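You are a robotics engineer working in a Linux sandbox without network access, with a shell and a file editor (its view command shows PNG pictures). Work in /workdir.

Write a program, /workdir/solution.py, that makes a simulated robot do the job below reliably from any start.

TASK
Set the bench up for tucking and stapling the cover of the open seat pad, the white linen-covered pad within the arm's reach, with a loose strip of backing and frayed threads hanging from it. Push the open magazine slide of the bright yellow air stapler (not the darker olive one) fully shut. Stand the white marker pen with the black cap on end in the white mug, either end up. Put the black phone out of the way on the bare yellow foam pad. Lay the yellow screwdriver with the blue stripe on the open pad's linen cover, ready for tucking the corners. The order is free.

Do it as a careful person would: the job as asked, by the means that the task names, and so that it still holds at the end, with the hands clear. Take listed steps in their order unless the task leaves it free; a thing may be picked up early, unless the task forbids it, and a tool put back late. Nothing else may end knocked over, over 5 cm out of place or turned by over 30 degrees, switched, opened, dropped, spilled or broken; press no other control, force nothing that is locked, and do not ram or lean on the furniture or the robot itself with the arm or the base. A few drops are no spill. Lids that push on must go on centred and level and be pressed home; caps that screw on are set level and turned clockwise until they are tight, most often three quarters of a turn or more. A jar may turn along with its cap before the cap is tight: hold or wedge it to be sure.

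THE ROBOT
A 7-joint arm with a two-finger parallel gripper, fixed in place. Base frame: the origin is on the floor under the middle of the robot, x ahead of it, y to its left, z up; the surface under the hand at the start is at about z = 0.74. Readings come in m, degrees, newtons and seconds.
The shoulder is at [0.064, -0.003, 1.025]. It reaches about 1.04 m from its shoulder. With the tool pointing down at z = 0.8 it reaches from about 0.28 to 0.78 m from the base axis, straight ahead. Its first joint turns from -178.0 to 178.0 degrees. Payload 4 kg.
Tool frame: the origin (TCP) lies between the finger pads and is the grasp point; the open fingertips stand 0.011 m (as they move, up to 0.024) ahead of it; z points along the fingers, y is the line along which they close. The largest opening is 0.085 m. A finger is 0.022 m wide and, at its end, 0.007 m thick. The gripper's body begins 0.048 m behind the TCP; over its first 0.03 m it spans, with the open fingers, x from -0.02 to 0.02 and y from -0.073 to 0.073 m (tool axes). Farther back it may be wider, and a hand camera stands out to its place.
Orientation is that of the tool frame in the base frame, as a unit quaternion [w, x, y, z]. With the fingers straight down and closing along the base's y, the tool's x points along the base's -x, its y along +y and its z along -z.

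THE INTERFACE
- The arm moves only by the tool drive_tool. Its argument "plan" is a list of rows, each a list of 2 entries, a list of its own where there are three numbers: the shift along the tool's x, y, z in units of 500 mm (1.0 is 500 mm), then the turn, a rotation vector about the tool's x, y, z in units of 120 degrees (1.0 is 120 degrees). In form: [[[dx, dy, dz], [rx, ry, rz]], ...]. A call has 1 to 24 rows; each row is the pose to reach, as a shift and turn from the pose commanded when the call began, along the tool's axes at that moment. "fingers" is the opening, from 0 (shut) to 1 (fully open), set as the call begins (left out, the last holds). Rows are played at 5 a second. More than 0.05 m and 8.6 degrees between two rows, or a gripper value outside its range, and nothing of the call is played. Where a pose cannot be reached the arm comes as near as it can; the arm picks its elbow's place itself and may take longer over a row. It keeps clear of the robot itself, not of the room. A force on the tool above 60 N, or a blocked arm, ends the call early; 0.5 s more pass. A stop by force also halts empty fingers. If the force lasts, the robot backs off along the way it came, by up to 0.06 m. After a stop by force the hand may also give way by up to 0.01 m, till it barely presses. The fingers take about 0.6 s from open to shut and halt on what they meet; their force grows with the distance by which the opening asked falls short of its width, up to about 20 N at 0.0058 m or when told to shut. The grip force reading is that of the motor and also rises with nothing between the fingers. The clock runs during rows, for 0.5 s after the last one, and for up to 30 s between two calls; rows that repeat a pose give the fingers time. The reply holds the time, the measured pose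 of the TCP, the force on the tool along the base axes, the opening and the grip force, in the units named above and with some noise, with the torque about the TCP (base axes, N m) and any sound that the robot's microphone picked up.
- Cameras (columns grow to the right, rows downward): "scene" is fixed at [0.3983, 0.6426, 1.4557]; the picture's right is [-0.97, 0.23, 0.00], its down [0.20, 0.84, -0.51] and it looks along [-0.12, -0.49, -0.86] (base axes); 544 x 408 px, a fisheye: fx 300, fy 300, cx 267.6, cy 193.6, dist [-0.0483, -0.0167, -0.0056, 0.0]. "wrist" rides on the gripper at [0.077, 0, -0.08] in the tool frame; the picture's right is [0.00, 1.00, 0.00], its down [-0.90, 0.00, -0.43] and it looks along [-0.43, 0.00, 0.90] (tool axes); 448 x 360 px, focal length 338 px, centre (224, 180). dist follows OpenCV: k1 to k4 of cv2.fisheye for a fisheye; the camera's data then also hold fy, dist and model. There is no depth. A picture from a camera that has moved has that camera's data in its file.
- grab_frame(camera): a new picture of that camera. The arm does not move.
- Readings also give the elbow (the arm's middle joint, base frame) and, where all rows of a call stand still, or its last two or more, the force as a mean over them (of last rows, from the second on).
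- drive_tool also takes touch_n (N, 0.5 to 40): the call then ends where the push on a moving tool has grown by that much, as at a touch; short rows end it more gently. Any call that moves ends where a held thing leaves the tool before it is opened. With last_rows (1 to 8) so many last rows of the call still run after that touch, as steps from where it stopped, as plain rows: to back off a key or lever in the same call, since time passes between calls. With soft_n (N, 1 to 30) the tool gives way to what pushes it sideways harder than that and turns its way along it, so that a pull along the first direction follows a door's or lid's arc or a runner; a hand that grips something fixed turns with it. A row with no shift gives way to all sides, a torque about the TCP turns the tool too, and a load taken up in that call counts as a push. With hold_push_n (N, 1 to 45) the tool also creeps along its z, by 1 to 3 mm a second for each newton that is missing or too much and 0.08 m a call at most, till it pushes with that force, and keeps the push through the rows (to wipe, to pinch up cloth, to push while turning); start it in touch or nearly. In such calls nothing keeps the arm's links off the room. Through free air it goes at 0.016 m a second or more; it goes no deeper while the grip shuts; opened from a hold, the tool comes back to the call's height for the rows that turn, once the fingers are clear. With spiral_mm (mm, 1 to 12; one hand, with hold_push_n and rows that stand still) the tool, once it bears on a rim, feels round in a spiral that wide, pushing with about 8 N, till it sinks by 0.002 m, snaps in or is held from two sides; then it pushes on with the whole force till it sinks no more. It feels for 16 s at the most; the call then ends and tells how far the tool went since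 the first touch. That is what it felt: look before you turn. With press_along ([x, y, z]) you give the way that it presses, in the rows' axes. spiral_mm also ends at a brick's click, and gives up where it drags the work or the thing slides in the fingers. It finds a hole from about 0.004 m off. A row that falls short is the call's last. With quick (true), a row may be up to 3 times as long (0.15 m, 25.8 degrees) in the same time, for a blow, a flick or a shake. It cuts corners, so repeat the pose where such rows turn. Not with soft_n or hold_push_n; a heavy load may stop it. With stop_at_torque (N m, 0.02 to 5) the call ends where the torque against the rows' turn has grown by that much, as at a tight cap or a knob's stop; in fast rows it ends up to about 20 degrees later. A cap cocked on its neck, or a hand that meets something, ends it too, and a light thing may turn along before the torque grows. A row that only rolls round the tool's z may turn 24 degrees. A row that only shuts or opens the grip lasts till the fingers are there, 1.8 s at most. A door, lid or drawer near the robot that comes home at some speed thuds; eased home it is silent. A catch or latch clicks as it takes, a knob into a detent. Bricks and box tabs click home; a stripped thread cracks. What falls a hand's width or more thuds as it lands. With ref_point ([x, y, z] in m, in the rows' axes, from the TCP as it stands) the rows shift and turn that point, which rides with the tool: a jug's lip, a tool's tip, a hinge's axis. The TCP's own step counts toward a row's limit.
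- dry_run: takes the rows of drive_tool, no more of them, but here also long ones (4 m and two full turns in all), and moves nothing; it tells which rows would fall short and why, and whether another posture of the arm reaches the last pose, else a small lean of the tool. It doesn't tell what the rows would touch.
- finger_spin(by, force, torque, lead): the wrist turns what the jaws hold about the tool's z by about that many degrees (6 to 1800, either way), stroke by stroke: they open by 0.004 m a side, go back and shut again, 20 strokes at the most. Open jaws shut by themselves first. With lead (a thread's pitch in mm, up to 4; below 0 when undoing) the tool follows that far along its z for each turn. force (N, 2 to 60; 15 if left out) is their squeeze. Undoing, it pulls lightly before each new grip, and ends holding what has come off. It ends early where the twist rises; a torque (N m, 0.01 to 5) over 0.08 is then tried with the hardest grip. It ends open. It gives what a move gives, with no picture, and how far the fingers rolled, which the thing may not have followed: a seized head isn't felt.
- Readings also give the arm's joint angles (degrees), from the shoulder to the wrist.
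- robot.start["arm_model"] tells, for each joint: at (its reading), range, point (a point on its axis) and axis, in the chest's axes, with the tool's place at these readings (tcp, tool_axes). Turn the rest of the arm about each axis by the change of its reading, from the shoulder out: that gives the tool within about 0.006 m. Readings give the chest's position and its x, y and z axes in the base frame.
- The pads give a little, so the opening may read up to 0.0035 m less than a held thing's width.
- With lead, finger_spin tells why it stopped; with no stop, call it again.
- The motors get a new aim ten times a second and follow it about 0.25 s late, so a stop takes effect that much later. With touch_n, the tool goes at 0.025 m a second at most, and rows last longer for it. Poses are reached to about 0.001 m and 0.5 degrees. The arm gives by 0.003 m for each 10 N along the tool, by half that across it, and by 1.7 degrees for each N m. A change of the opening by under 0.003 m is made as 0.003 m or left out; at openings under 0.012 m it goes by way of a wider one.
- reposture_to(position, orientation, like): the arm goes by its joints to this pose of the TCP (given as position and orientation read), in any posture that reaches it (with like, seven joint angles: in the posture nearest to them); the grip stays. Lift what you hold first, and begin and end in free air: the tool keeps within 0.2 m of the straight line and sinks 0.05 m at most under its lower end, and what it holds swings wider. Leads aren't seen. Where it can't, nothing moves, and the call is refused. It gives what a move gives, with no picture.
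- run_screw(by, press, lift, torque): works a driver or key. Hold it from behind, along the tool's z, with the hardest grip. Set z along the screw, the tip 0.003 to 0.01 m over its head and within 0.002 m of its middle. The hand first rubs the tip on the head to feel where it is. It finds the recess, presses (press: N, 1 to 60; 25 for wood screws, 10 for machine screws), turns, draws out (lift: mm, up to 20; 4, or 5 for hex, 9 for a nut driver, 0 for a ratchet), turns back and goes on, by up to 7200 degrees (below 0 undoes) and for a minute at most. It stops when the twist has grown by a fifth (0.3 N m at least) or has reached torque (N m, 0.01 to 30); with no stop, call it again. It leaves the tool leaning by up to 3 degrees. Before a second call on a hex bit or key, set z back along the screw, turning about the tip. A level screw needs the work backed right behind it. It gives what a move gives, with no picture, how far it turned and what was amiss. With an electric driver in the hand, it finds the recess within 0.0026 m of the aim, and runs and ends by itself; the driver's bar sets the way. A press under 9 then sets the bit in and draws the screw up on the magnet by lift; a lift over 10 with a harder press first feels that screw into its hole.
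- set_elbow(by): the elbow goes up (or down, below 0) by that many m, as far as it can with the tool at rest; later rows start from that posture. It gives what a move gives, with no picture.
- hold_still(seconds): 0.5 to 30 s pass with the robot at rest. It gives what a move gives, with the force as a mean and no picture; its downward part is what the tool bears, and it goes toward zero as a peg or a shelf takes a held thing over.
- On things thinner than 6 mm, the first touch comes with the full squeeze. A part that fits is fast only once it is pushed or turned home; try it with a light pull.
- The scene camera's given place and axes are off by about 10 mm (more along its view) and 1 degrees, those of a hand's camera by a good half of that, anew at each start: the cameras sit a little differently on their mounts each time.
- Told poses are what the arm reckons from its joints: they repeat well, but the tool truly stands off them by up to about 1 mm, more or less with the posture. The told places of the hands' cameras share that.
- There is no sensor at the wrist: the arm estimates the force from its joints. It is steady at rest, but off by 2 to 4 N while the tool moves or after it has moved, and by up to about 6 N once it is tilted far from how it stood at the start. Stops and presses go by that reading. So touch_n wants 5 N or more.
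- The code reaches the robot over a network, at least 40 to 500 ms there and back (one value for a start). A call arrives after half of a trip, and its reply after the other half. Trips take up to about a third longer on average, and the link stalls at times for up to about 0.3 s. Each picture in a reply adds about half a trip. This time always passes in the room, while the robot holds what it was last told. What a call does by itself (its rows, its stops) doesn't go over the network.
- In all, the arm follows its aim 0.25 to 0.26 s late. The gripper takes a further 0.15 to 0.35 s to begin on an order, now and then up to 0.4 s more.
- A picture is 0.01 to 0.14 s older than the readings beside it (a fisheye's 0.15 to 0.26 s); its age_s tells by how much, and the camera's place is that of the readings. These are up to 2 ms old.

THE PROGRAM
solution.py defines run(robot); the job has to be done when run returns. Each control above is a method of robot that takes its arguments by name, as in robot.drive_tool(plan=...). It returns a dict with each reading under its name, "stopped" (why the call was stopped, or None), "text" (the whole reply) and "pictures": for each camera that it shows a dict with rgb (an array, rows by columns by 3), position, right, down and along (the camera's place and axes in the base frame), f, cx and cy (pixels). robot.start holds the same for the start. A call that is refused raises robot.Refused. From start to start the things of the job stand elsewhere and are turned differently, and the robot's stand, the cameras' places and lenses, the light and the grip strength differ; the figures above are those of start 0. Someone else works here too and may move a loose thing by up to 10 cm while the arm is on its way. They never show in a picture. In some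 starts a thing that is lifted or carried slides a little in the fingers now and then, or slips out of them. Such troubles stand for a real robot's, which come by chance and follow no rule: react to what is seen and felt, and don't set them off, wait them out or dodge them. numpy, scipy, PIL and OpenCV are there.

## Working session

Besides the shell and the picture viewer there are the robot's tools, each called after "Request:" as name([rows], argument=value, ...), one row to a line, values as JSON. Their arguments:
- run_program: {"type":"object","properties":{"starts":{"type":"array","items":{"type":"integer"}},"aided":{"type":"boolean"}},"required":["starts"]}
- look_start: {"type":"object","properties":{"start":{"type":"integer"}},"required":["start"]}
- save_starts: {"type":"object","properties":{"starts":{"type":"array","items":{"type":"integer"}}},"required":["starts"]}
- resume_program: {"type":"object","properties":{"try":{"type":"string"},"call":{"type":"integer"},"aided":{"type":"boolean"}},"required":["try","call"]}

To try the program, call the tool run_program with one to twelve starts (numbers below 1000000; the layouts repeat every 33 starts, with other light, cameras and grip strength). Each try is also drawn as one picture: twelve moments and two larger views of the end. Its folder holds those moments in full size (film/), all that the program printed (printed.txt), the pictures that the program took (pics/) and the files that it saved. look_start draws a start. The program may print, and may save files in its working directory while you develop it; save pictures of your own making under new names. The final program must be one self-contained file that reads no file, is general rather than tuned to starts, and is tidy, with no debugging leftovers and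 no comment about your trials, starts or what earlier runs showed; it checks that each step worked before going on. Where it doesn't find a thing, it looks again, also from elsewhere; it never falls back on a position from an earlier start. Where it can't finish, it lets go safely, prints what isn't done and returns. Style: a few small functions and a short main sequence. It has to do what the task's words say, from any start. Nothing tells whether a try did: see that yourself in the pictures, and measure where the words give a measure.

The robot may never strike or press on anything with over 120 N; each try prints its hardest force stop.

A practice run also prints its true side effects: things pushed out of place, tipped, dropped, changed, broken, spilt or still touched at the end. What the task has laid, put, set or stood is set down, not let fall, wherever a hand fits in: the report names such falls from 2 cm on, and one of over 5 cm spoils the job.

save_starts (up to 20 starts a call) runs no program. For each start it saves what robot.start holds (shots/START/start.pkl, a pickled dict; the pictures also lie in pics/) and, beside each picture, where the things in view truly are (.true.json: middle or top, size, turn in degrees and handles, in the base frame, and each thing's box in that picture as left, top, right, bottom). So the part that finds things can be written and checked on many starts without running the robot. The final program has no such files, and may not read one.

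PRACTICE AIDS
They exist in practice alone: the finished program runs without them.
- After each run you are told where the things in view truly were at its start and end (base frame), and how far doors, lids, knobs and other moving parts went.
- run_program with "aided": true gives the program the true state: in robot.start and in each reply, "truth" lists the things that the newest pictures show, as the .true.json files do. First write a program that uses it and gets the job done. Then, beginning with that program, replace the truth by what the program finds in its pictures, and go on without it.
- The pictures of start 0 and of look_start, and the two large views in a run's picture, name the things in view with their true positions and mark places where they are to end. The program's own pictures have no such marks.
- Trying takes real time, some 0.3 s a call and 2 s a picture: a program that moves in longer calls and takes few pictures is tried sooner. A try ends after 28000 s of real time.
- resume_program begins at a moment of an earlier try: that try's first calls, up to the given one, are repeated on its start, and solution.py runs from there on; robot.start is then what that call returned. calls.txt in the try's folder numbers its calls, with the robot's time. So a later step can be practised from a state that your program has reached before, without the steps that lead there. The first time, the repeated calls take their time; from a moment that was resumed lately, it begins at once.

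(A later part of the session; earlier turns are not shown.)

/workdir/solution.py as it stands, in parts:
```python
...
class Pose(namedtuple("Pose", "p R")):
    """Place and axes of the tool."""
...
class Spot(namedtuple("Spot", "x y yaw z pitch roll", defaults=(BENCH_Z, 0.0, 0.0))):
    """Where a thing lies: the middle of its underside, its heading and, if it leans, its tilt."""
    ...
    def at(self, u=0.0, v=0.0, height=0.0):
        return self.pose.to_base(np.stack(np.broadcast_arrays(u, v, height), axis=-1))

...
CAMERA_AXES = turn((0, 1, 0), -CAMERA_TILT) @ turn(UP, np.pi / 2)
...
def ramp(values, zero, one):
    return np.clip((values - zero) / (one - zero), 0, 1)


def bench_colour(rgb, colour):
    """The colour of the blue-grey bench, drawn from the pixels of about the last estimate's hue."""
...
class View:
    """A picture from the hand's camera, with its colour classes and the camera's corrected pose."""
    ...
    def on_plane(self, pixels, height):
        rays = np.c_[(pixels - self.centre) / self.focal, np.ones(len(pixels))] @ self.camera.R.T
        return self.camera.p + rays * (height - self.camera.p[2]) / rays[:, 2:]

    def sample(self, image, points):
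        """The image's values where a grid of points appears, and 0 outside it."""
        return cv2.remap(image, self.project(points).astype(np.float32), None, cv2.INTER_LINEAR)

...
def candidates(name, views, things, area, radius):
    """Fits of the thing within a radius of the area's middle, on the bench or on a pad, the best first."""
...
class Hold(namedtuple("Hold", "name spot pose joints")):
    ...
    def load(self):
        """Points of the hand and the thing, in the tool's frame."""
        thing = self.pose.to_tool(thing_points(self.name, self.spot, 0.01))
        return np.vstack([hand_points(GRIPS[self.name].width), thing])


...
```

```bash
cd /workdir; sed -n 960,1400p solution.py
```

```text
    outward, options = np.arctan2(*(target - model.shoulder)[1::-1]), []
    sight = distance * (CAMERA_AXES @ (*aim, 1.0)) + CAMERA_PLACE
    for swing, tip in itertools.product(range(-90, 91, 15), range(-30, 46, 5)):
        R = tool_axes(outward + rad(roll + swing), rad(slant + tip) + CAMERA_TILT)
        pose = Pose(target - R @ sight, R)
        strain = model.strain(*pose)
        if strain < 0.9:
            options.append((abs(swing) / 30 + abs(tip) / (5 if slant > 30 else 15) + strain ** 2, pose))
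    for _, pose in sorted(options, key=lambda option: option[0])[:20]:
        if clearance(pose.to_base(hand_points(FULL_OPENING)), things) > 0.03:
            yield pose


def push_pose(stapler, tilt, flip, gap):
    """The shut fingers' pose with their side against the end of a slide that is open by the gap."""
    R = tool_axes(stapler.yaw + flip * np.pi, tilt)
    fingers = box_points((-0.011, 0, fingertip(0) - 0.03), (0.011, 0, fingertip(0)), 0.002) @ R.T
    height = SLIDE_HEIGHT - 0.012 - fingers[:, 2].min()
    level = fingers[np.abs(fingers[:, 2] + height - SLIDE_HEIGHT) < 0.008]
    return Pose(slide_spot(stapler, gap).at(-(level @ heading(stapler.yaw)).max(), 0, height), R)


def plan_push(model, things, gap):
    """The stroke (a pose for each gap) and the posture for pushing the slide home from the gap, or None."""
    options = []
    for flip, tilt in itertools.product((0, 1), rad([0, 8, -8, 16, -16, 24])):
        stroke = partial(push_pose, things["stapler"], tilt, flip)
        ready = stroke(gap).shifted(0.06 * UP)
        way = ready.steps_to(stroke(gap), 0.03) + stroke(gap).steps_to(stroke(-0.01), 0.03)
        room = clearance(np.vstack([step.to_base(hand_points(0)) for step in way]), things, ("stapler", "slide"))
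        strain = max(model.strain(*step) for step in [ready] + way)
        for joints in model.postures(ready):
            if room > 0.002 and model.follow(joints, way) is not None:
                options.append((abs(tilt - rad(4)) * 4 + strain ** 2 + flip + model.twist(joints), stroke, joints))
    return min(options, key=lambda option: option[0])[1:] if options else None


# ---------------------------------------------------------------- keeping track

LEAST_QUALITY = {"foam": 0.45, "linen": 0.4, "stapler": 0.33, "mug": 0.5, "phone": 0.52, "marker": 0.48,
                 "screwdriver": 0.48}
LOOK_DISTANCE = {"foam": 0.68, "linen": 0.68, "stapler": 0.40, "mug": 0.38, "phone": 0.33, "marker": 0.33,
                 "screwdriver": 0.36}
SURVEY_POSES = ((0.5, 1.27, 42), (0.45, 1.2, 45), (0.45, 1.12, 48))  # reach, height, tilt in degrees
CALIBRATION_LOOKS = ((0.23, -90, -15, (0, -0.1)), (0.42, -45, 0, (-0.38, -0.2)), (0.23, 0, 25, (0, 0)),
                     (0.42, 45, 0, (0.38, -0.2)), (0.23, 90, -15, (0, -0.1)))  # distance, roll, slant, aim


class Bench:
    """Where the things on the bench are, kept up to date from the pictures of the hand's camera."""

    def __init__(self, robot):
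        self.robot, self.arm = robot, Arm(robot)
        self.model = self.arm.model
        self.things, self.finished, self.dropped, self.latched = {}, set(), set(), False
        self.mount, self.colour, self.surveys = np.zeros(6), np.array([105.0, 115.0, 135.0]), 0

    def view_of(self, reply):
        picture = reply["pictures"]["wrist"]
        self.colour = bench_colour(picture["rgb"], self.colour)
        return View(picture, self.arm.pose, self.arm.opening, self.colour, self.mount)

    def look(self):
        self.arm.reading = self.arm.call(self.robot.hold_still, seconds=0.5)
        return self.view_of(self.arm.call(self.robot.grab_frame, camera="wrist"))

    def look_at(self, target, distance, roll=0, slant=0, aim=(0.0, -0.1)):
        if not self.arm.visit(look_poses(self.model, target, distance, self.things, roll, slant, aim)):
            raise Trouble("there is no pose to look from")
        return self.look()

    def sight(self, name, views, least_seen=0.35):
        """Notes where the views show a thing, near its last place if it has one, and tells if they do."""
        known, least = self.things.get(name), LEAST_QUALITY[name] * (0.7 if name in self.dropped else 1)
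        if known:
            stay = Search(name, views, self.things).narrowed(known).fit(known)
            matches = candidates(name, views, self.things, known, 0.18) + [stay._replace(quality=1.1 * stay.quality)]
        else:
            reach = 1.15 if name in PADS else 0.98
            matches = candidates(name, views, self.things, Spot(*self.model.shoulder[:2], 0), reach)
        best = max((match for match in matches if match.seen > 0.3), default=None)
        if best and known and best.spot.distance(known) < 0.015:
            least *= 0.8
        if best is None or best.seen < least_seen or best.quality < least:
            return False
        folds = SYMMETRY.get(name, 1)
        yaw = known.yaw + wrap(folds * (best.spot.yaw - known.yaw)) / folds if known else best.spot.yaw
        self.things[name] = best.spot._replace(yaw=yaw)
        return True

    def follow_others(self, view, target):
        """Corrects the places of things other than the target that have moved or are in full view."""
        for name in LEAST_QUALITY:
            if name in self.things and name != target and name not in PADS and name not in self.dropped:
                fits = Search(name, [view], self.things).judge(self.things[name]).quality > LEAST_QUALITY[name]
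                self.sight(name, [view], 0.85 if fits else 0.5)

    def still_there(self, name):
        """Looks from close by whether a thing lies at its spot, which is corrected sideways and in its heading."""
        view, before = self.look(), self.things[name]
        self.follow_others(view, name)
        here = Search(name, [view], self.things).fit(before, SIDEWAYS)
        rivals = [match.quality for match in candidates(name, [view], self.things, before, 0.18) if match.seen > 0.3]
        if here.quality < max([0.6 * LEAST_QUALITY[name]] + [0.8 * quality for quality in rivals]):
            self.sight(name, [view])
            return False
        self.things[name] = here.spot
        return here.spot.distance(before) < 0.01 and abs(here.spot.yaw - before.yaw) < rad(7)

    def survey(self):
        """Sweeps the camera over the whole bench, from other poses each time, and finds the things not yet known."""
        views = [] if self.surveys else [self.view_of(self.robot.start)]
        for azimuth in rad(np.arange(85, -75, -31) - 16 * self.surveys % 31):
            options = SURVEY_POSES[int(azimuth > 1.2 or self.surveys % 2):]
            if self.arm.visit(Pose(np.r_[self.model.shoulder[:2], height] + reach * heading(azimuth),
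                                   tool_axes(azimuth, rad(tilt))) for reach, height, tilt in options):
                views.append(self.look())
        self.surveys += 1
        for name in LEAST_QUALITY:
            if views and name not in self.things:
                self.sight(name, views)
        return views

    def locate(self, name):
        """Looks at a thing from above and returns that view; if it is not there, from farther, then all round."""
        for _ in range(2):
            for extra, roll in ((0.0, 0), (0.14, 45), (0.14, -45)):
                if name in self.things:
                    centre = self.things[name].at(-0.05 if name == "stapler" else 0)
                    with suppress(Trouble):
                        view = self.look_at(centre, LOOK_DISTANCE[name] + extra, roll)
                        if self.sight(name, [view]):
                            self.follow_others(view, name)
                            return view
            self.things.pop(name, None)
            self.survey()
        raise Trouble(f"the {name} was not found")

    def look_round(self, target, distance, angles):
        """Views of a target from those of the sides (roll and slant) that can be reached, two at least."""
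        views = []
        for roll, slant in angles:
            with suppress(Trouble):
                views.append(self.look_at(target, distance, roll, slant))
        if len(views) < 2:
            raise Trouble("there are too few poses to look from")
        return views

    def study(self, name):
        """Looks from several sides at a thing that was dropped, as it may have come to lean on something."""
        views = self.look_round(self.things[name].at(), LOOK_DISTANCE[name] - 0.05, ((-75, 28), (0, 30), (75, 28)))
        match = leaning_fit(name, views, self.things)
        if match.quality < 0.7 * LEAST_QUALITY[name]:
            raise Trouble(f"it is not clear how the {name} lies")
        self.things[name] = match.spot

    def calibrate(self, earlier_views):
        """Finds how the camera sits on its mount by looking at the phone from several sides."""
        least_misfit = 10
        for _ in range(3):
            self.locate("phone")
            sightings = []
            for distance, roll, slant, aim in CALIBRATION_LOOKS:
                with suppress(Trouble):
                    view = self.look_at(self.things["phone"].at(), distance, roll, slant, aim)
                    if self.sight("phone", [view], 0.7):
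                        sightings.append((view, self.things["phone"]))
            if len(sightings) > 3:
                mount, misfit = fit_mount("phone", *zip(*sightings), self.things, self.mount)
                if misfit < least_misfit:
                    self.mount, least_misfit = mount, misfit
            if least_misfit < 4:
                break
        for view in earlier_views:
            view.remount(self.mount)
        for name in [name for name in self.things if name != "phone"]:
            self.sight(name, earlier_views)


# ---------------------------------------------------------------- the jobs

class Hold(namedtuple("Hold", "name spot pose joints")):
    """A thing in the hand, with the spot and the arm's pose and posture in which it was taken."""

    def spot_with(self, pose, things):
        """The spot under the thing when the hand is at the pose."""
        (x, y, _), R = pose.carrying(self.spot.pose.seen_from(self.pose))
        spot = Spot(x, y, np.arctan2(R[1, 0], R[0, 0]))
        return spot._replace(z=PAD_Z) if pad_under(spot, things) else spot

    def load(self):
        """Points of the hand and the thing, in the tool's frame."""
        thing = self.pose.to_tool(thing_points(self.name, self.spot, 0.01))
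        return np.vstack([hand_points(GRIPS[self.name].width), thing])


def let_go(arm, name):
    """Opens the fingers and draws them back the way they came."""
    arm.holding = False
    arm.set_opening(GRIPS[name].opening + 0.006)
    arm.line(arm.pose.backed(0.03), 0.01)
    arm.line(arm.pose.backed(STAND_OFF - 0.03))


def reach_round(bench, name, grasp):
    """Brings the fingers round a thing in two stages, looking before each whether it still lies there."""
    arm = bench.arm
    for start, end in ((STAND_OFF, 0.04), (0.04, 0.0)):
        if not bench.still_there(name):
            raise Trouble(f"the {name} has moved")
        pose = grasp_pose(name, bench.things[name], grasp)
        if grasp_room(name, pose, bench.things) < -0.001:
            raise Trouble(f"something lies too near the {name}")
        arm.line(pose.backed(start), fingers=GRIPS[name].opening / FULL_OPENING)
        arm.line(pose.backed(end), 0.005, touch_n=8)
        if arm.pose.gap(pose.backed(end))[0] > 0.005:
            raise Trouble(f"the fingers met something on their way to the {name}")


def make_room(bench, name, view):
    """Sets the fingertips on a thing that lies too near others and slides it into the open."""
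    arm, spot = bench.arm, bench.things[name]
    for moved in roomy_spots(bench.model, name, bench.things, view):
        plan = plan_drag(bench.model, name, bench.things, moved)
        if plan:
            pose, joints = plan
            arm.travel(pose.shifted(0.06 * UP), joints)
            arm.set_opening(GRIPS[name].width / 2)
            arm.go(pose.shifted(0.012 * UP))
            if arm.lower_until_touch(0.022):
                down = (-UP @ arm.pose.R).tolist()
                arm.drive([arm.pose] * 5, hold_push_n=12, press_along=down)
                arm.line(arm.pose.shifted(moved.at() - spot.at()), 0.004, hold_push_n=12, press_along=down)
                bench.things[name] = moved
            arm.line(arm.pose.shifted(0.06 * UP))
            return


def pick(bench, name):
    """Finds a thing and grips it so that it can be taken to its goal."""
    arm, view = bench.arm, bench.locate(name)
    if name in bench.dropped:
        bench.study(name)
    plan = plan_move(bench.model, name, bench.things)
    if plan is None:
        make_room(bench, name, view)
        raise Trouble(f"there was no room to grip the {name}")
    arm.travel(grasp_pose(name, bench.things[name], plan.grasp).backed(STAND_OFF), plan.joints)
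    try:
        reach_round(bench, name, plan.grasp)
        arm.set_opening(0)
        if abs(arm.opening - GRIPS[name].width) > 0.004:
            raise Trouble(f"the fingers did not close on the {name}")
    except Trouble:
        let_go(arm, name)
        raise
    arm.holding = True
    return Hold(name, bench.things.pop(name), arm.pose, arm.joints)


def carry(bench, hold, end, joints):
    """Takes the held thing to a pose, no higher than it has to be to clear the other things."""
    arm = bench.arm
    floor = BENCH_Z + 0.025 + (MUG_HEIGHT if hold.name == "marker" else 0)
    route = carry_route(bench.model, arm.pose, arm.joints, end, joints, hold.load(), bench.things, floor)
    if not arm.can_follow(route):
        arm.go(arm.pose.shifted(0.03 * UP))
        arm.travel(end, joints, TRAVEL_Z + 0.06)
    elif not arm.drive(route):
        raise Trouble(f"the arm was stopped while carrying the {hold.name}")


def enter_mug(bench, goal):
    """Lowers the marker part way into the mug and checks by a picture that the mug is round it."""
    arm, mug, inside = bench.arm, bench.things["mug"], goal.shifted(0.05 * UP)
    if arm.lower_until_touch(arm.pose.p[2] - inside.p[2]):
        raise Trouble("the marker met the mug's rim")
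    arm.line(peering_pose(inside, mug), 0.01)
    view = bench.look()
    arm.line(inside, 0.01)
    if mug_has_gone(view, mug):
        raise Trouble("the mug has moved")


def deliver(bench, hold):
    """Carries the held thing to its goal and lowers it until it rests there."""
    arm = bench.arm
    options = deliveries(bench.model, hold.name, hold.pose.seen_from(hold.spot.pose), bench.things, arm.joints)
    if not options:
        raise Trouble(f"the {hold.name} cannot be brought to its place with this grip")
    _, goal, joints = options[0]
    aside = way_out(arm.pose.shifted(0.012 * UP).to_base(hold.load()), bench.things)
    arm.go(arm.pose.shifted(aside + 0.004 * UP), 0.005)
    arm.go(arm.pose.shifted(0.016 * UP), 0.007)
    carry(bench, hold, over_goal(hold.name, goal), joints)
    if hold.name == "marker":
        enter_mug(bench, goal)
    touched = arm.lower_until_touch(arm.pose.p[2] - goal.p[2] + 0.025)
    lowest = -0.65 * MUG_FLOOR if hold.name == "marker" else -0.025
    if not (touched and lowest < arm.pose.p[2] - goal.p[2] < 0.02):
        raise Trouble(f"the {hold.name} did not come to rest at the height of its place")


def put_back(bench, hold):
    """Sets the held thing down where it was taken or, failing that, under the hand."""
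    with suppress(Trouble):
        carry(bench, hold, hold.pose.shifted(0.04 * UP), hold.joints)
    if bench.arm.holding:
        bench.arm.lower_until_touch(bench.arm.pose.p[2] - BENCH_Z)


def move(bench, name):
    """Takes a thing to its goal and lets go of it there."""
    bench.locate(GOALS[name])
    bench.finished.discard(name)
    hold = pick(bench, name)
    try:
        deliver(bench, hold)
        bench.finished.add(name)
        bench.dropped.discard(name)
    except Trouble:
        bench.dropped.add(name)
        if bench.arm.holding:
            put_back(bench, hold)
        raise
    finally:
        if name == "marker" and name in bench.finished:
            bench.things["standing marker"] = bench.things["mug"]
        else:
            bench.things[name] = hold.spot_with(bench.arm.pose, bench.things)
        let_go(bench.arm, name)


def measure_slide(bench):
    """Looks at the stapler and returns how far its slide stands open."""
    view = bench.locate("stapler")
    gap = slide_gap(view, bench.things["stapler"])
    bench.things["slide"] = slide_spot(bench.things["stapler"], gap)
    return gap


def push_home(arm, stroke):
    """Pushes along the stroke's last millimetres, to one step past the latch's click; tells if it clicked."""
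    clicked = False
    for gap in np.arange(0.008, -0.011, -0.003):
        if not arm.line(stroke(gap), 0.005, touch_n=14) or clicked:
            break
        clicked = arm.heard_click()
    return clicked or arm.heard_click()


def shut_slide(bench):
    """Pushes the slide home with the side of the shut fingers."""
    arm, gap, start = bench.arm, measure_slide(bench), SLIDE_TRAVEL + 0.015
    stapler, plan = bench.things["stapler"], plan_push(bench.model, bench.things, start)
    if plan is None:
        raise Trouble("there is no room to push the slide")
    stroke, joints = plan
    arm.travel(stroke(start).shifted(0.06 * UP), joints)
    arm.set_opening(0)
    try:
        if arm.lower_until_touch(0.06) or not arm.line(stroke(0.06), 0.005, touch_n=8):
            raise Trouble("the fingers met something behind the slide")
        if slide_gap(bench.look(), stapler) < min(gap, 0.05) - 0.02:
            raise Trouble("the stapler has moved")
        bench.latched |= push_home(arm, stroke)
        bench.finished.add("stapler")
    finally:
        arm.line(arm.pose.shifted(-0.012 * heading(stapler.yaw)), 0.006)
        arm.line(arm.pose.shifted(0.08 * UP))


def marker_is_in_mug(bench):
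    """Looks into the mug from two sides, unless the marker is known to lie on the bench."""
    if "marker" in bench.things and "marker" not in bench.dropped:
        return False
    bench.locate("mug")
    mug = bench.things["mug"]
    if not marker_stands(bench.look_round(mug.at(height=MUG_HEIGHT), 0.28, ((-45, 50), (45, 50))), mug):
        return False
    bench.things.pop("marker", None)
    bench.things["standing marker"] = mug
    return True


def is_done(bench, name):
    """Checks one job by a fresh look."""
    if name == "marker":
        return marker_is_in_mug(bench)
    if name not in bench.finished:
        return False
    if name == "stapler":
        return measure_slide(bench) < (0.01 if bench.latched else 0.0)
    bench.locate(GOALS[name])
    pad = bench.things[GOALS[name]]
    bench.locate(name)
    return block_distance(*pad.own(thing_points(name, bench.things[name])), SHAPES[GOALS[name]][0]).max() < 0


Job = namedtuple("Job", "words do")
JOBS = {"stapler": Job("shut the stapler's magazine", shut_slide),
        "screwdriver": Job("lay the screwdriver on the linen pad", partial(move, name="screwdriver")),
        "phone": Job("put the phone on the foam pad", partial(move, name="phone")),
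        "marker": Job("stand the marker in the mug", partial(move, name="marker"))}


def work_on(bench, name, tries=4):
    """Does one job and checks it, trying again after trouble; returns what went wrong, or None."""
    problem = "the check failed"
    for attempt in range(tries + 1):
        try:
            if is_done(bench, name):
                return None
            if attempt < tries:
                JOBS[name].do(bench)
        except Trouble as trouble:
            problem = str(trouble)
            print(f"While trying to {JOBS[name].words}: {problem}.")
    return problem


def run(robot):
    """Finds the things, does the jobs, and goes over them again to see that they still hold."""
    bench = Bench(robot)
    with suppress(Trouble):
        bench.calibrate(bench.survey())
    for repeat in range(3):
        problems = {name: work_on(bench, name) for name in JOBS}
        if repeat and not any(problems.values()):
            break
    with suppress(Trouble):
        bench.arm.rise()
    for name, problem in problems.items():
        print(f"Not done: {JOBS[name].words} ({problem})." if problem else f"Done: {JOBS[name].words}.")
```

```bash
cd /workdir; cat runs/030_start110/printed.txt; ls runs/030_start110; ls runs/030_start110/pics | tr '\n' ' '; echo; cat dev/tagsheet.py | head -40; cat dev/ed.py; cat dev/final.sh; cat dev/mk.sh
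```

```text
While trying to stand the marker in the mug: the marker has moved.
While trying to stand the marker in the mug: the marker was not found.
Done: shut the stapler's magazine.
Done: lay the screwdriver on the linen pad.
Done: put the phone on the foam pad.
Done: stand the marker in the mug.
calls.txt
film
film.png
pics
printed.txt
solution.py
000_scene.json 000_scene.png 000_wrist.json 000_wrist.png 004_wrist.json 004_wrist.png 007_wrist.json 007_wrist.png 011_wrist.json 011_wrist.png 015_wrist.json 015_wrist.png 019_wrist.json 019_wrist.png 022_wrist.json 022_wrist.png 027_wrist.json 027_wrist.png 033_wrist.json 033_wrist.png 038_wrist.json 038_wrist.png 043_wrist.json 043_wrist.png 049_wrist.json 049_wrist.png 054_wrist.json 054_wrist.png 060_wrist.json 060_wrist.png 069_wrist.json 069_wrist.png 081_wrist.json 081_wrist.png 085_wrist.json 085_wrist.png 089_wrist.json 089_wrist.png 094_wrist.json 094_wrist.png 099_wrist.json 099_wrist.png 121_wrist.json 121_wrist.png 125_wrist.json 125_wrist.png 128_wrist.json 128_wrist.png 133_wrist.json 133_wrist.png 139_wrist.json 139_wrist.png 143_wrist.json 143_wrist.png 165_wrist.json 165_wrist.png 168_wrist.json 168_wrist.png 172_wrist.json 172_wrist.png 176_wrist.json 176_wrist.png 181_wrist.json 181_wrist.png 185_wrist.json 185_wrist.png 194_wrist.json 194_wrist.png 198_wrist.json 198_wrist.png 203_wrist.json 203_wrist.png 207_wrist.json 207_wrist.png 221_wrist.json 221_wrist.png 234_wrist.json 234_wrist.png 239_wrist.json 239_wrist.png 245_wrist.json 245_wrist.png 249_wrist.json 249_wrist.png 252_wrist.json 252_wrist.png 256_wrist.json 256_wrist.png 259_wrist.json 259_wrist.png 262_wrist.json 262_wrist.png 265_wrist.json 265_wrist.png 270_wrist.json 270_wrist.png 275_wrist.json 275_wrist.png 280_wrist.json 280_wrist.png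 283_wrist.json 283_wrist.png 286_wrist.json 286_wrist.png 289_wrist.json 289_wrist.png 292_wrist.json 292_wrist.png 295_wrist.json 295_wrist.png 300_wrist.json 300_wrist.png 304_wrist.json 304_wrist.png 307_wrist.json 307_wrist.png 310_wrist.json 310_wrist.png 313_wrist.json 313_wrist.png 316_wrist.json 316_wrist.png 319_wrist.json 319_wrist.png 322_wrist.json 322_wrist.png 327_wrist.json 327_wrist.png 332_wrist.json 332_wrist.png 
import sys,pickle,cv2,glob,numpy as np
def load(pat='/workdir/runs/012_*'):
    return {r.split('/')[-1]:pickle.load(open(r+'/shots.pkl','rb')) for r in sorted(glob.glob(pat)) if glob.glob(r+'/shots.pkl')}
def sheet(ims,cols,out='/workdir/viz/a.png'):
    ims=list(ims)
    while len(ims)%cols: ims.append(np.zeros_like(ims[0]))
    cv2.imwrite(out,np.vstack([np.hstack(ims[i:i+cols]) for i in range(0,len(ims),cols)]))
if __name__=='__main__':
    pat,cols,scale,tags=sys.argv[1],int(sys.argv[2]),float(sys.argv[3]),sys.argv[4:]
    ims=[]
    for r,S in load('/workdir/runs/'+pat).items():
        for i,s in enumerate(S):
            if s['tag'] in tags:
                im=cv2.resize(s['pic']['rgb'][:,:,::-1],None,fx=scale,fy=scale,interpolation=cv2.INTER_AREA)
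                cv2.putText(im,'%s %d %s'%(r[9:],i,s['tag']),(3,12),0,0.4,(0,0,255),1); ims.append(im)
    sheet(ims,cols)
def sub(f,a,b,cnt=1):
    s=open(f).read(); assert a in s,(f,a); open(f,'w').write(s.replace(a,b,cnt))
def between(f,a,b,new):
    s=open(f).read(); i=s.index(a); j=s.index(b,i) if b else len(s); open(f,'w').write(s[:i]+new+s[j:])
H,A,S,P,T,J=('/workdir/src/'+n+'.py' for n in ('10_head','20_arm','30_see','40_plan','45_track','50_jobs'))
#!/bin/sh
python3 /workdir/dev/final.py.mk
#!/bin/sh
D="${1:-dict()}"
cd /workdir && cat src/10_head.py src/20_arm.py src/30_see.py src/40_plan.py src/45_track.py src/50_jobs.py src/aided.py src/dev.py | sed "s/__DROPS__/$D/" > dev/lib.py
cat dev/lib.py src/dev_tail.py > solution.py
```

```bash
cd /workdir; cat runs/030_start110/calls.txt | cut -c1-150 | sed -n 200,345p
```

```text
200 426.6 s drive_tool
201 427.7 s hold_still
202 427.9 s grab_frame
203 429.5 s drive_tool
204 440.3 s reposture_to
205 442.0 s drive_tool
206 443.1 s hold_still
207 443.3 s grab_frame
208 445.0 s drive_tool
209 451.6 s reposture_to
210 452.8 s hold_still
211 452.9 s grab_frame
212 458.7 s reposture_to
213 459.9 s hold_still
214 460.1 s grab_frame
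215 465.1 s reposture_to
216 466.3 s hold_still
217 466.5 s grab_frame
218 471.1 s reposture_to
219 472.2 s hold_still
220 472.4 s grab_frame
221 476.1 s reposture_to
222 477.3 s hold_still
223 477.5 s grab_frame
224 481.4 s reposture_to
225 482.6 s hold_still
226 482.8 s grab_frame
227 492.5 s reposture_to
228 494.0 s drive_tool
229 495.2 s hold_still
230 495.4 s grab_frame
231 497.1 s drive_tool
232 507.3 s reposture_to
233 508.8 s drive_tool
234 510.0 s hold_still
235 510.2 s grab_frame
236 511.8 s drive_tool
237 519.1 s reposture_to
238 520.3 s hold_still
239 520.5 s grab_frame
240 525.2 s reposture_to
241 526.4 s hold_still
242 526.6 s grab_frame
243 529.0 s reposture_to
244 530.2 s hold_still
245 530.4 s grab_frame
246 532.7 s reposture_to
247 533.9 s hold_still
248 534.1 s grab_frame
249 536.4 s reposture_to
250 537.6 s hold_still
251 537.8 s grab_frame
252 540.2 s reposture_to
253 541.4 s hold_still
254 541.6 s grab_frame
255 542.1 s dry_run
256 544.6 s drive_tool
257 545.8 s hold_still
258 546.0 s grab_frame
259 556.2 s reposture_to
260 557.4 s hold_still
261 557.6 s grab_frame
262 559.9 s reposture_to
263 561.1 s hold_still
264 561.3 s grab_frame
265 563.6 s reposture_to
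266 564.8 s hold_still
267 565.0 s grab_frame
268 567.5 s reposture_to
269 568.7 s hold_still
270 568.9 s grab_frame
271 571.2 s reposture_to
272 572.4 s hold_still
273 572.6 s grab_frame
274 575.1 s reposture_to
275 576.2 s hold_still
276 576.4 s grab_frame
277 583.0 s reposture_to
278 584.1 s hold_still
279 584.3 s grab_frame
280 593.1 s reposture_to
281 594.6 s drive_tool
282 595.8 s hold_still
283 596.0 s grab_frame
284 597.6 s drive_tool
285 607.8 s reposture_to
286 609.3 s drive_tool
287 610.5 s hold_still
288 610.7 s grab_frame
289 612.4 s drive_tool
```

```bash
cd /workdir; python3 - <<'E'
import cv2,numpy as np
ids=[121,125,234,239,245,295,300,327,332]
ims=[]
for i in ids:
    im=cv2.imread(f'runs/030_start110/pics/{i:03d}_wrist.png'); cv2.putText(im,str(i),(3,15),0,0.6,(0,0,255),2); ims.append(im)
cv2.imwrite('viz/a.png',np.vstack([np.hstack(ims[i:i+3]) for i in range(0,9,3)]))
E
cat runs/030_start110/pics/239_wrist.json
```

```text
{"position": [0.5967, 0.2941, 0.9934], "right": [-0.5283, -0.849, -0.0001], "down": [-0.5447, 0.339, -0.767], "along": [0.6513, -0.4052, -0.6416], "f": 337.6, "cx": 224.0, "cy": 180.0, "age_s": 0.041}
```

View /workdir/viz/a.png

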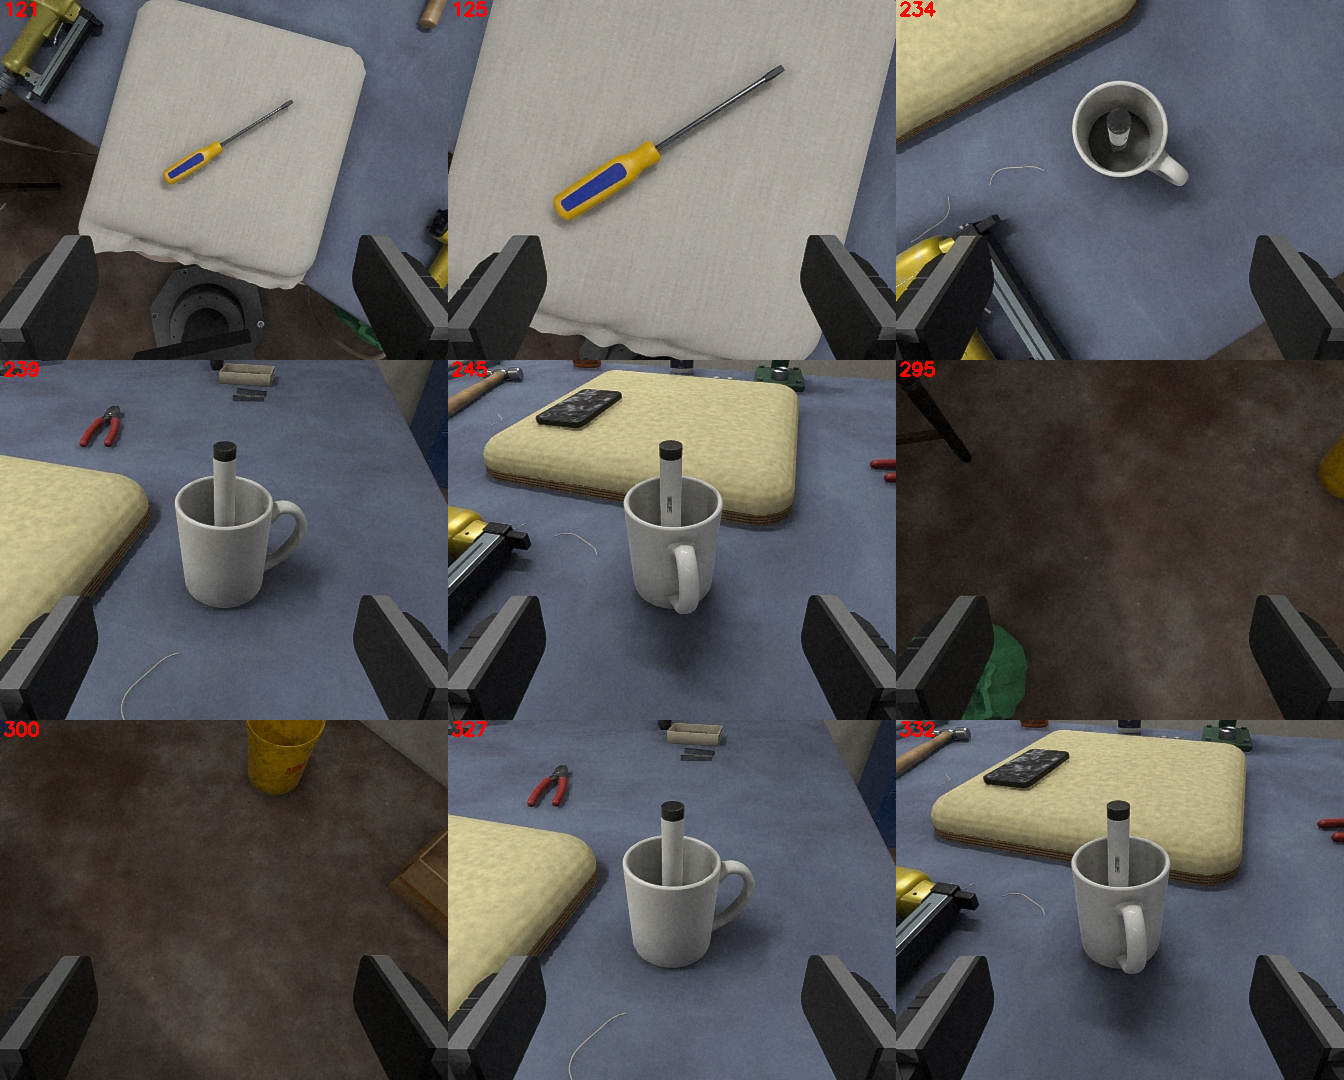

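```bash
cd /workdir; cat > dev/standtest.py <<'E'
import sys,json,cv2,numpy as np,importlib.util
spec=importlib.util.spec_from_file_location('s',sys.argv[1] if len(sys.argv)>1 else '/workdir/solution.py'); s=importlib.util.module_from_spec(spec); spec.loader.exec_module(s)
def view(run,i,colour):
    d=json.load(open(f'/workdir/runs/{run}/pics/{i:03d}_wrist.json')); d['rgb']=cv2.imread(f'/workdir/runs/{run}/pics/{i:03d}_wrist.png')[:,:,::-1].copy()
    axes=np.array([d['right'],d['down'],d['along']]).T
    R=axes@s.CAMERA_AXES.T; hand=s.Pose(np.array(d['position'])-R@s.CAMERA_PLACE,R)
    c=s.bench_colour(d['rgb'],colour)
    return s.View(d,hand,0.085,c,np.zeros(6)),c
if __name__=='__main__':
    col=np.array([105.,115,135]); ims=[]
    for top,a,b in ((234,239,245),(322,327,332)):
        vs=[]
        for i in (top,a,b):
            v,col=view('030_start110',i,col); vs.append(v)
        print(col)
        c=vs[0].on_plane(np.array([[224,146.]]),0.74)[0]
        mug=s.candidates('mug',[vs[0]],{},s.Spot(c[0],c[1],0),0.1)[0].spot; print(mug)
        grid=np.meshgrid(*[np.linspace(-0.055,0.055,45)]*2)
        for h in (0.12,0.126,0.131,0.136,0.141):
            black=[v.sample(v.maps['black']*v.free,mug.at(*grid,h)) for v in vs[1:]]
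            print(h,cv2.blur(np.min(black,axis=0),(4,4)).max())
        for v in vs[1:]:
            ims.append(np.hstack([cv2.resize(v.rgb[60:120,190:260,::-1],None,fx=5,fy=5,interpolation=0),cv2.resize(np.uint8(255*v.maps['black'][60:120,190:260,None].repeat(3,2)),None,fx=5,fy=5,interpolation=0)]))
            print(v.rgb[86:96,218:230].reshape(-1,3).mean(0))
    cv2.imwrite('/workdir/viz/a.png',np.vstack([np.hstack(ims[:2]),np.hstack(ims[2:])]))
E
python3 dev/standtest.py
```

```text
[ 94. 100. 117.]
Spot(x=np.float64(0.8005158541388485), y=np.float64(0.17349762584119247), yaw=np.float64(4.309320197880862), z=np.float64(0.74), pitch=np.float64(0.0), roll=np.float64(0.0))
0.12 0.0007780136
0.126 1.2189167e-06
0.131 1.5923996e-08
0.136 0.19776855
0.141 0.645434
[37.9        36.45833333 33.55      ]
[41.83333333 40.7        39.48333333]
[ 91.  97. 114.]
Spot(x=np.float64(0.8001087479978236), y=np.float64(0.1728557200599886), yaw=np.float64(4.3091831862192285), z=np.float64(0.74), pitch=np.float64(0.0), roll=np.float64(0.0))
0.12 0.003946094
0.126 2.2963684e-05
0.131 1.1156898e-07
0.136 0.22486696
0.141 0.7711837
[39.73333333 37.88333333 34.7       ]
[40.71666667 40.275      38.45      ]
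```

View /workdir/viz/a.png

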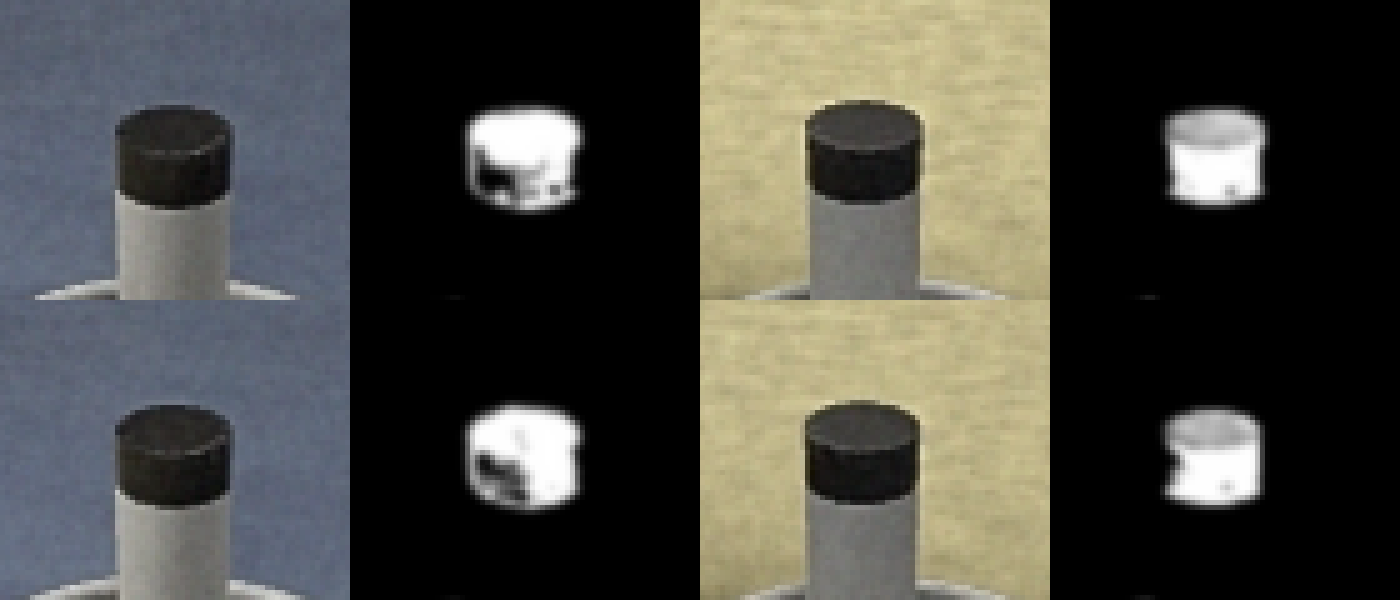

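```bash
cd /workdir; grep -n "DEV" src/*.py | grep -i -n "stand\|tag\|shot" ; cat src/dev.py | head -60; ls runs/*/shots.pkl | wc -l; grep -h STANDS runs/*/printed.txt | wc -l
```

```text
7:src/30_see.py:287:    debug("STANDS", darkest)  # DEV
11:src/45_track.py:25:        debug_shot(sys._getframe(2).f_code.co_name + "/" + sys._getframe(3).f_code.co_name, reply, self)  # DEV

import pickle, time, sys
SHOTS=[]; LOG=[]; TRUTH={}
def debug(*a,show=False):
    LOG.append(' '.join(str(x) for x in a))
    if show: print(LOG[-1])
def debug_move(r,arrived,distance,angle):
    debug('   t=%.1f'%r['clock'],r['position'],'F',r['contact_force'],'w',r['gripper_width'],[round(v) for v in r['joint angles']],'' if arrived else 'NOT ARRIVED %.4f %.1f'%(distance,np.degrees(angle)),(r['stopped'] or '')[:70],r.get('heard',''))
def debug_shot(tag,reply,bench):
    SHOTS.append(dict(tag=tag,pic=reply['pictures']['wrist'],truth=reply.get('truth'),pose=tuple(bench.arm.pose),opening=bench.arm.opening,clock=bench.arm.reading['clock'],mount=bench.mount,colour=bench.colour,things={k:tuple(v) for k,v in bench.things.items()}))
    debug('  shot',len(SHOTS)-1,tag)
    if reply.get('truth'):
        new=from_truth(reply['truth'])
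        for n,p in new.items():
            if n in TRUTH and n!='slide' and TRUTH[n].distance(p)>0.004: debug('  TRUE MOVE',n,np.round(TRUTH[n],3),np.round(p,3))
        TRUTH.update(new)
def debug_true_gap():
    t=[t for t in SHOTS[-1]['truth'] or [] if t['name']=='yellow air stapler magazine slide']
    return t and t[0]['now']
def debug_sight(bench,name,matches,least):
    ms=sorted((m for m in matches if m.seen>least),reverse=True)
    if not ms: return
    m=ms[0]; e=''
    if name in TRUTH:
        t=TRUTH[name]; u,v=t.own(m.spot.at()); k=SYMMETRY.get(name,1); e='err %.1f %.1f %.1f'%(u*1000,v*1000,np.degrees(wrap((m.spot.yaw-t.yaw)*k)/k))
    debug('    sight',name,'q %.2f seen %.2f'%(m.quality,m.seen),'ok' if m.quality>LEAST_QUALITY[name] else 'REJ',np.round(m.spot,3),e)
def debug_save():
    pickle.dump(SHOTS,open('shots.pkl','wb')); open('log.txt','w').write('\n'.join(LOG)+'\n')
def debug_leaning(name,leaning,flat):
    key={'phone':'mobile phone','marker':'marker pen','screwdriver':'blue-striped screwdriver'}[name]
    t=[t for s in SHOTS[-3:] for t in s['truth'] or [] if t['name']==key]
    sp=leaning.spot; h=SHAPES[name][0][5]/2
    debug('LEANING',name,'q %.2f flat %.2f'%(leaning.quality,flat.quality),'z %.3f'%sp.z,np.degrees([sp.pitch,sp.roll]).round(1),t and ((sp.at(0,0,h)-t[-1]['centre'])*1000).round(1),t and t[-1].get('tilt'))
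DROPS=__DROPS__; DROPPED=[]
def debug_drop(bench,hold,route):
    """Test rig: lets a thing fall once on its way, near the edge of its pad or anywhere."""
    if DROPPED.count(hold.name)>=DROPS.get(hold.name,0) or sys._getframe(2).f_code.co_name!='deliver': return
    DROPPED.append(hold.name); rng=np.random.default_rng(int(bench.robot.start['pictures']['wrist']['rgb'].sum())+len(DROPPED))
    k=len(route) if DROPS.get('in_mug') and hold.name=='marker' else rng.integers(2,len(route))
    if hold.name!='marker' and not pad_under(hold.spot,bench.things,0.06):
        g=GOALS[hold.name]; d=np.array([block_distance(*bench.things[g].own(hold.spot_with(p,{}).at()),SHAPES[g][0]) for p in route])
        k=np.abs(d-rng.uniform(-0.045,0.045)).argmin()+1
    bench.arm.drive(route[:k]); debug('TEST DROP',hold.name,k,len(route),show=True)
    bench.arm.holding=False; bench.arm.set_opening(GRIPS[hold.name].opening); raise Trouble('test drop')

def debug_shift(bench,hold):
    """Test rig: makes the believed place of the mug wrong, as if it had been moved."""
    if hold.name!='marker' or DROPPED.count('shift')>=DROPS.get('shift',0): return
    DROPPED.append('shift'); rng=np.random.default_rng(int(bench.robot.start['pictures']['wrist']['rgb'].sum())+len(DROPPED))
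    m=bench.things['mug']
    for _ in range(30):
        d=rng.uniform(0.07,0.1)*heading(rng.uniform(0,6.3)); f=m._replace(x=m.x+d[0],y=m.y+d[1])
        if clearance(thing_points('mug',f),bench.things,('mug',))>0.005: break
    bench.things['mug']=f; debug('TEST SHIFT',d.round(3),show=True)
84
0
```

```bash
cd /workdir; cat > dev/standall.py <<'E'
import sys,glob,pickle,cv2,numpy as np,importlib.util
spec=importlib.util.spec_from_file_location('s','/workdir/solution.py'); s=importlib.util.module_from_spec(spec); spec.loader.exec_module(s)
grid=np.meshgrid(*[np.linspace(-0.055,0.055,45)]*2)
def score(vs,mug,maps,hs):
    return max(cv2.blur(np.min([v.sample(m*v.free,mug.at(*grid,h)) for v,m in zip(vs,maps)],axis=0),(4,4)).max() for h in hs)
rows=[]
for f in sorted(glob.glob('/workdir/runs/*/shots.pkl')):
    S=pickle.load(open(f,'rb'))
    i=0
    while i<len(S)-1:
        a,b=S[i],S[i+1]
        if a['tag'].startswith('look_round/marker') and b['tag']==a['tag'] and 'things' in a and 'mug' in a['things']:
            vs=[s.View(x['pic'],s.Pose(*x['pose']),x['opening'],x['colour'],x['mount']) for x in (a,b)]
            mug=s.Spot(*a['things']['mug'])
            lights=[np.log((cv2.GaussianBlur(v.rgb.astype(np.float32),(0,0),0.8)[...,1]+4)/np.float32(x['colour'][1])) for v,x in zip(vs,(a,b))]
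            dark=[cv2.GaussianBlur(s.ramp(l,-0.3,-0.6).astype(np.float32),(0,0),0.8) for l in lights]
            t=[t for x in (a,b) for t in x['truth'] or [] if t['name']=='marker pen']
            z=t[-1]['centre'][2] if t else None
            d=np.hypot(t[-1]['centre'][0]-mug.x,t[-1]['centre'][1]-mug.y) if t else None
            old=score(vs,mug,[v.maps['black'] for v in vs],(0.126,0.136))
            more=score(vs,mug,[v.maps['black'] for v in vs],(0.126,0.131,0.136,0.141))
            new=score(vs,mug,dark,(0.126,0.131,0.136,0.141))
            print(f.split('/')[-2],i,'z',z,'d',d and round(d,3),'old %.2f more %.2f dark %.2f'%(old,more,new))
            i+=2
        else: i+=1
E
python3 dev/standall.py > /tmp/st.txt; wc -l /tmp/st.txt; sort -k8 -n /tmp/st.txt | head -45
```

```text
0 /tmp/st.txt
```

```bash
cd /workdir; python3 - <<'E'
import glob,pickle,collections
c=collections.Counter()
for f in sorted(glob.glob('/workdir/runs/02*/shots.pkl')):
    for x in pickle.load(open(f,'rb')): c[x['tag']]+=1
print(c)
E
grep -h STANDS runs/*/log.txt | wc -l
```

```text
Counter({'look_at/locate': 796, 'look_at/look_round': 370, 'still_there/reach_round': 294, 'survey/locate': 288, 'survey/run': 173, 'look_at/calibrate': 165, 'enter_mug/deliver': 33, 'run/run': 29, 'shut_slide/work_on': 29})
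222
```

```bash
cd /workdir; sed -i "s#a\['tag'\].startswith('look_round/marker')#a['tag']=='look_at/look_round' and abs(a['pic']['along'][2])<0.75 and abs(b['pic']['along'][2])<0.75#" dev/standall.py; python3 dev/standall.py > /tmp/st.txt; wc -l /tmp/st.txt; sort -k8 -n /tmp/st.txt | head -75
```

```text
107 /tmp/st.txt
020_start28 54 z 0.749 d 0.199 old 0.00 more 0.00 dark 0.00
025_start26 37 z 0.749 d 0.198 old 0.00 more 0.14 dark 0.87
025_start26 47 z 0.75 d 0.197 old 0.00 more 0.26 dark 0.88
025_start26 57 z 0.75 d 0.197 old 0.00 more 0.27 dark 0.87
025_start28 35 z 0.749 d 0.198 old 0.00 more 0.00 dark 0.00
025_start28 47 z 0.749 d 0.143 old 0.00 more 0.00 dark 0.00
027_start31 34 z 0.749 d 0.208 old 0.00 more 0.00 dark 0.00
027_start31 45 z 0.749 d 0.207 old 0.00 more 0.00 dark 0.00
027_start39 34 z 0.749 d 0.152 old 0.01 more 0.06 dark 0.93
027_start39 44 z 0.749 d 0.152 old 0.01 more 0.06 dark 0.96
028_start1 44 z 0.749 d 0.159 old 0.12 more 0.12 dark 0.11
028_start1 54 z 0.748 d 0.16 old 0.16 more 0.16 dark 0.06
029_start67 60 z 0.749 d 0.159 old 0.16 more 0.16 dark 0.04
027_start53 40 z 0.749 d 0.223 old 0.19 more 0.20 dark 0.86
029_start67 49 z 0.749 d 0.158 old 0.20 more 0.20 dark 0.07
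027_start67 42 z 0.749 d 0.158 old 0.21 more 0.21 dark 0.09
028_start67 33 z 0.749 d 0.16 old 0.21 more 0.21 dark 0.08
027_start53 51 z 0.749 d 0.224 old 0.22 more 0.22 dark 0.85
028_start67 43 z 0.749 d 0.16 old 0.23 more 0.23 dark 0.07
029_start67 70 z 0.749 d 0.158 old 0.23 more 0.23 dark 0.08
025_start34 155 z 0.807 d 0.079 old 0.24 more 0.24 dark 0.93
025_start34 117 z 0.807 d 0.079 old 0.25 more 0.25 dark 0.95
025_start34 185 z 0.807 d 0.079 old 0.26 more 0.26 dark 0.92
025_start34 34 z 0.807 d 0.079 old 0.26 more 0.26 dark 0.95
025_start34 87 z 0.807 d 0.079 old 0.26 more 0.26 dark 0.94
025_start34 147 z 0.807 d 0.079 old 0.27 more 0.27 dark 0.94
025_start34 170 z 0.807 d 0.079 old 0.27 more 0.27 dark 0.93
025_start34 217 z 0.807 d 0.079 old 0.27 more 0.27 dark 0.93
025_start34 49 z 0.807 d 0.079 old 0.27 more 0.27 dark 0.94
025_start34 132 z 0.807 d 0.079 old 0.28 more 0.28 dark 0.93
025_start34 64 z 0.807 d 0.079 old 0.28 more 0.28 dark 0.94
025_start34 102 z 0.807 d 0.079 old 0.29 more 0.29 dark 0.94
025_start34 201 z 0.807 d 0.079 old 0.29 more 0.29 dark 0.94
025_start34 79 z 0.807 d 0.079 old 0.29 more 0.29 dark 0.94
025_start66 37 z 0.749 d 0.143 old 0.36 more 0.36 dark 0.84
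027_start67 213 z 0.807 d 0.08 old 0.38 more 0.42 dark 0.05
027_start67 85 z 0.807 d 0.08 old 0.38 more 0.38 dark 0.04
022_start35 67 z 0.75 d 0.235 old 0.39 more 0.39 dark 0.95
027_start67 109 z 0.807 d 0.08 old 0.39 more 0.44 dark 0.04
025_start66 47 z 0.749 d 0.148 old 0.40 more 0.40 dark 0.85
027_start67 125 z 0.807 d 0.08 old 0.40 more 0.46 dark 0.04
027_start67 157 z 0.807 d 0.08 old 0.40 more 0.43 dark 0.06
027_start67 141 z 0.807 d 0.08 old 0.41 more 0.41 dark 0.05
027_start67 181 z 0.807 d 0.08 old 0.41 more 0.41 dark 0.06
027_start67 93 z 0.807 d 0.08 old 0.41 more 0.44 dark 0.06
022_start35 57 z 0.749 d 0.206 old 0.42 more 0.44 dark 0.94
027_start67 165 z 0.807 d 0.08 old 0.42 more 0.42 dark 0.05
027_start67 229 z 0.807 d 0.08 old 0.42 more 0.42 dark 0.07
027_start67 197 z 0.807 d 0.08 old 0.43 more 0.43 dark 0.06
027_start67 53 z 0.807 d 0.08 old 0.43 more 0.43 dark 0.08
027_start67 69 z 0.807 d 0.08 old 0.45 more 0.45 dark 0.07
026_start44 41 z 0.814 d 0.001 old 0.89 more 0.89 dark 0.98
020_start35 61 z 0.814 d 0.02 old 0.91 more 0.91 dark 0.97
026_start44 49 z 0.814 d 0.001 old 0.91 more 0.91 dark 0.99
020_start35 67 z 0.814 d 0.019 old 0.92 more 0.92 dark 0.96
025_start28 66 z 0.814 d 0.005 old 0.93 more 0.93 dark 0.97
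025_start25 38 z 0.814 d 0.001 old 0.95 more 0.97 dark 0.99
025_start53 34 z 0.814 d 0.004 old 0.95 more 0.98 dark 0.98
025_start66 66 z 0.814 d 0.002 old 0.95 more 0.96 dark 0.99
026_start34 48 z 0.814 d 0.003 old 0.95 more 0.95 dark 0.98
025_start28 58 z 0.814 d 0.005 old 0.96 more 0.96 dark 0.97
025_start32 38 z 0.814 d 0.004 old 0.96 more 0.96 dark 1.00
025_start32 46 z 0.814 d 0.004 old 0.96 more 0.96 dark 1.00
026_start12 34 z 0.814 d 0.002 old 0.96 more 0.96 dark 0.99
025_start27 42 z 0.814 d 0.002 old 0.97 more 0.97 dark 1.00
025_start31 42 z 0.814 d 0.005 old 0.97 more 0.97 dark 1.00
025_start53 42 z 0.814 d 0.003 old 0.97 more 0.98 dark 1.00
025_start66 58 z 0.814 d 0.002 old 0.97 more 0.97 dark 1.00
027_start53 70 z 0.814 d 0.001 old 0.97 more 1.00 dark 0.99
028_start67 54 z 0.814 d 0.001 old 0.97 more 1.00 dark 1.00
025_start25 46 z 0.814 d 0.002 old 0.98 more 0.98 dark 0.98
025_start27 34 z 0.814 d 0.002 old 0.98 more 0.98 dark 1.00
025_start31 34 z 0.814 d 0.005 old 0.98 more 0.99 dark 1.00
026_start12 42 z 0.814 d 0.002 old 0.98 more 0.98 dark 0.99
026_start34 40 z 0.814 d 0.003 old 0.98 more 0.98 dark 0.99
```

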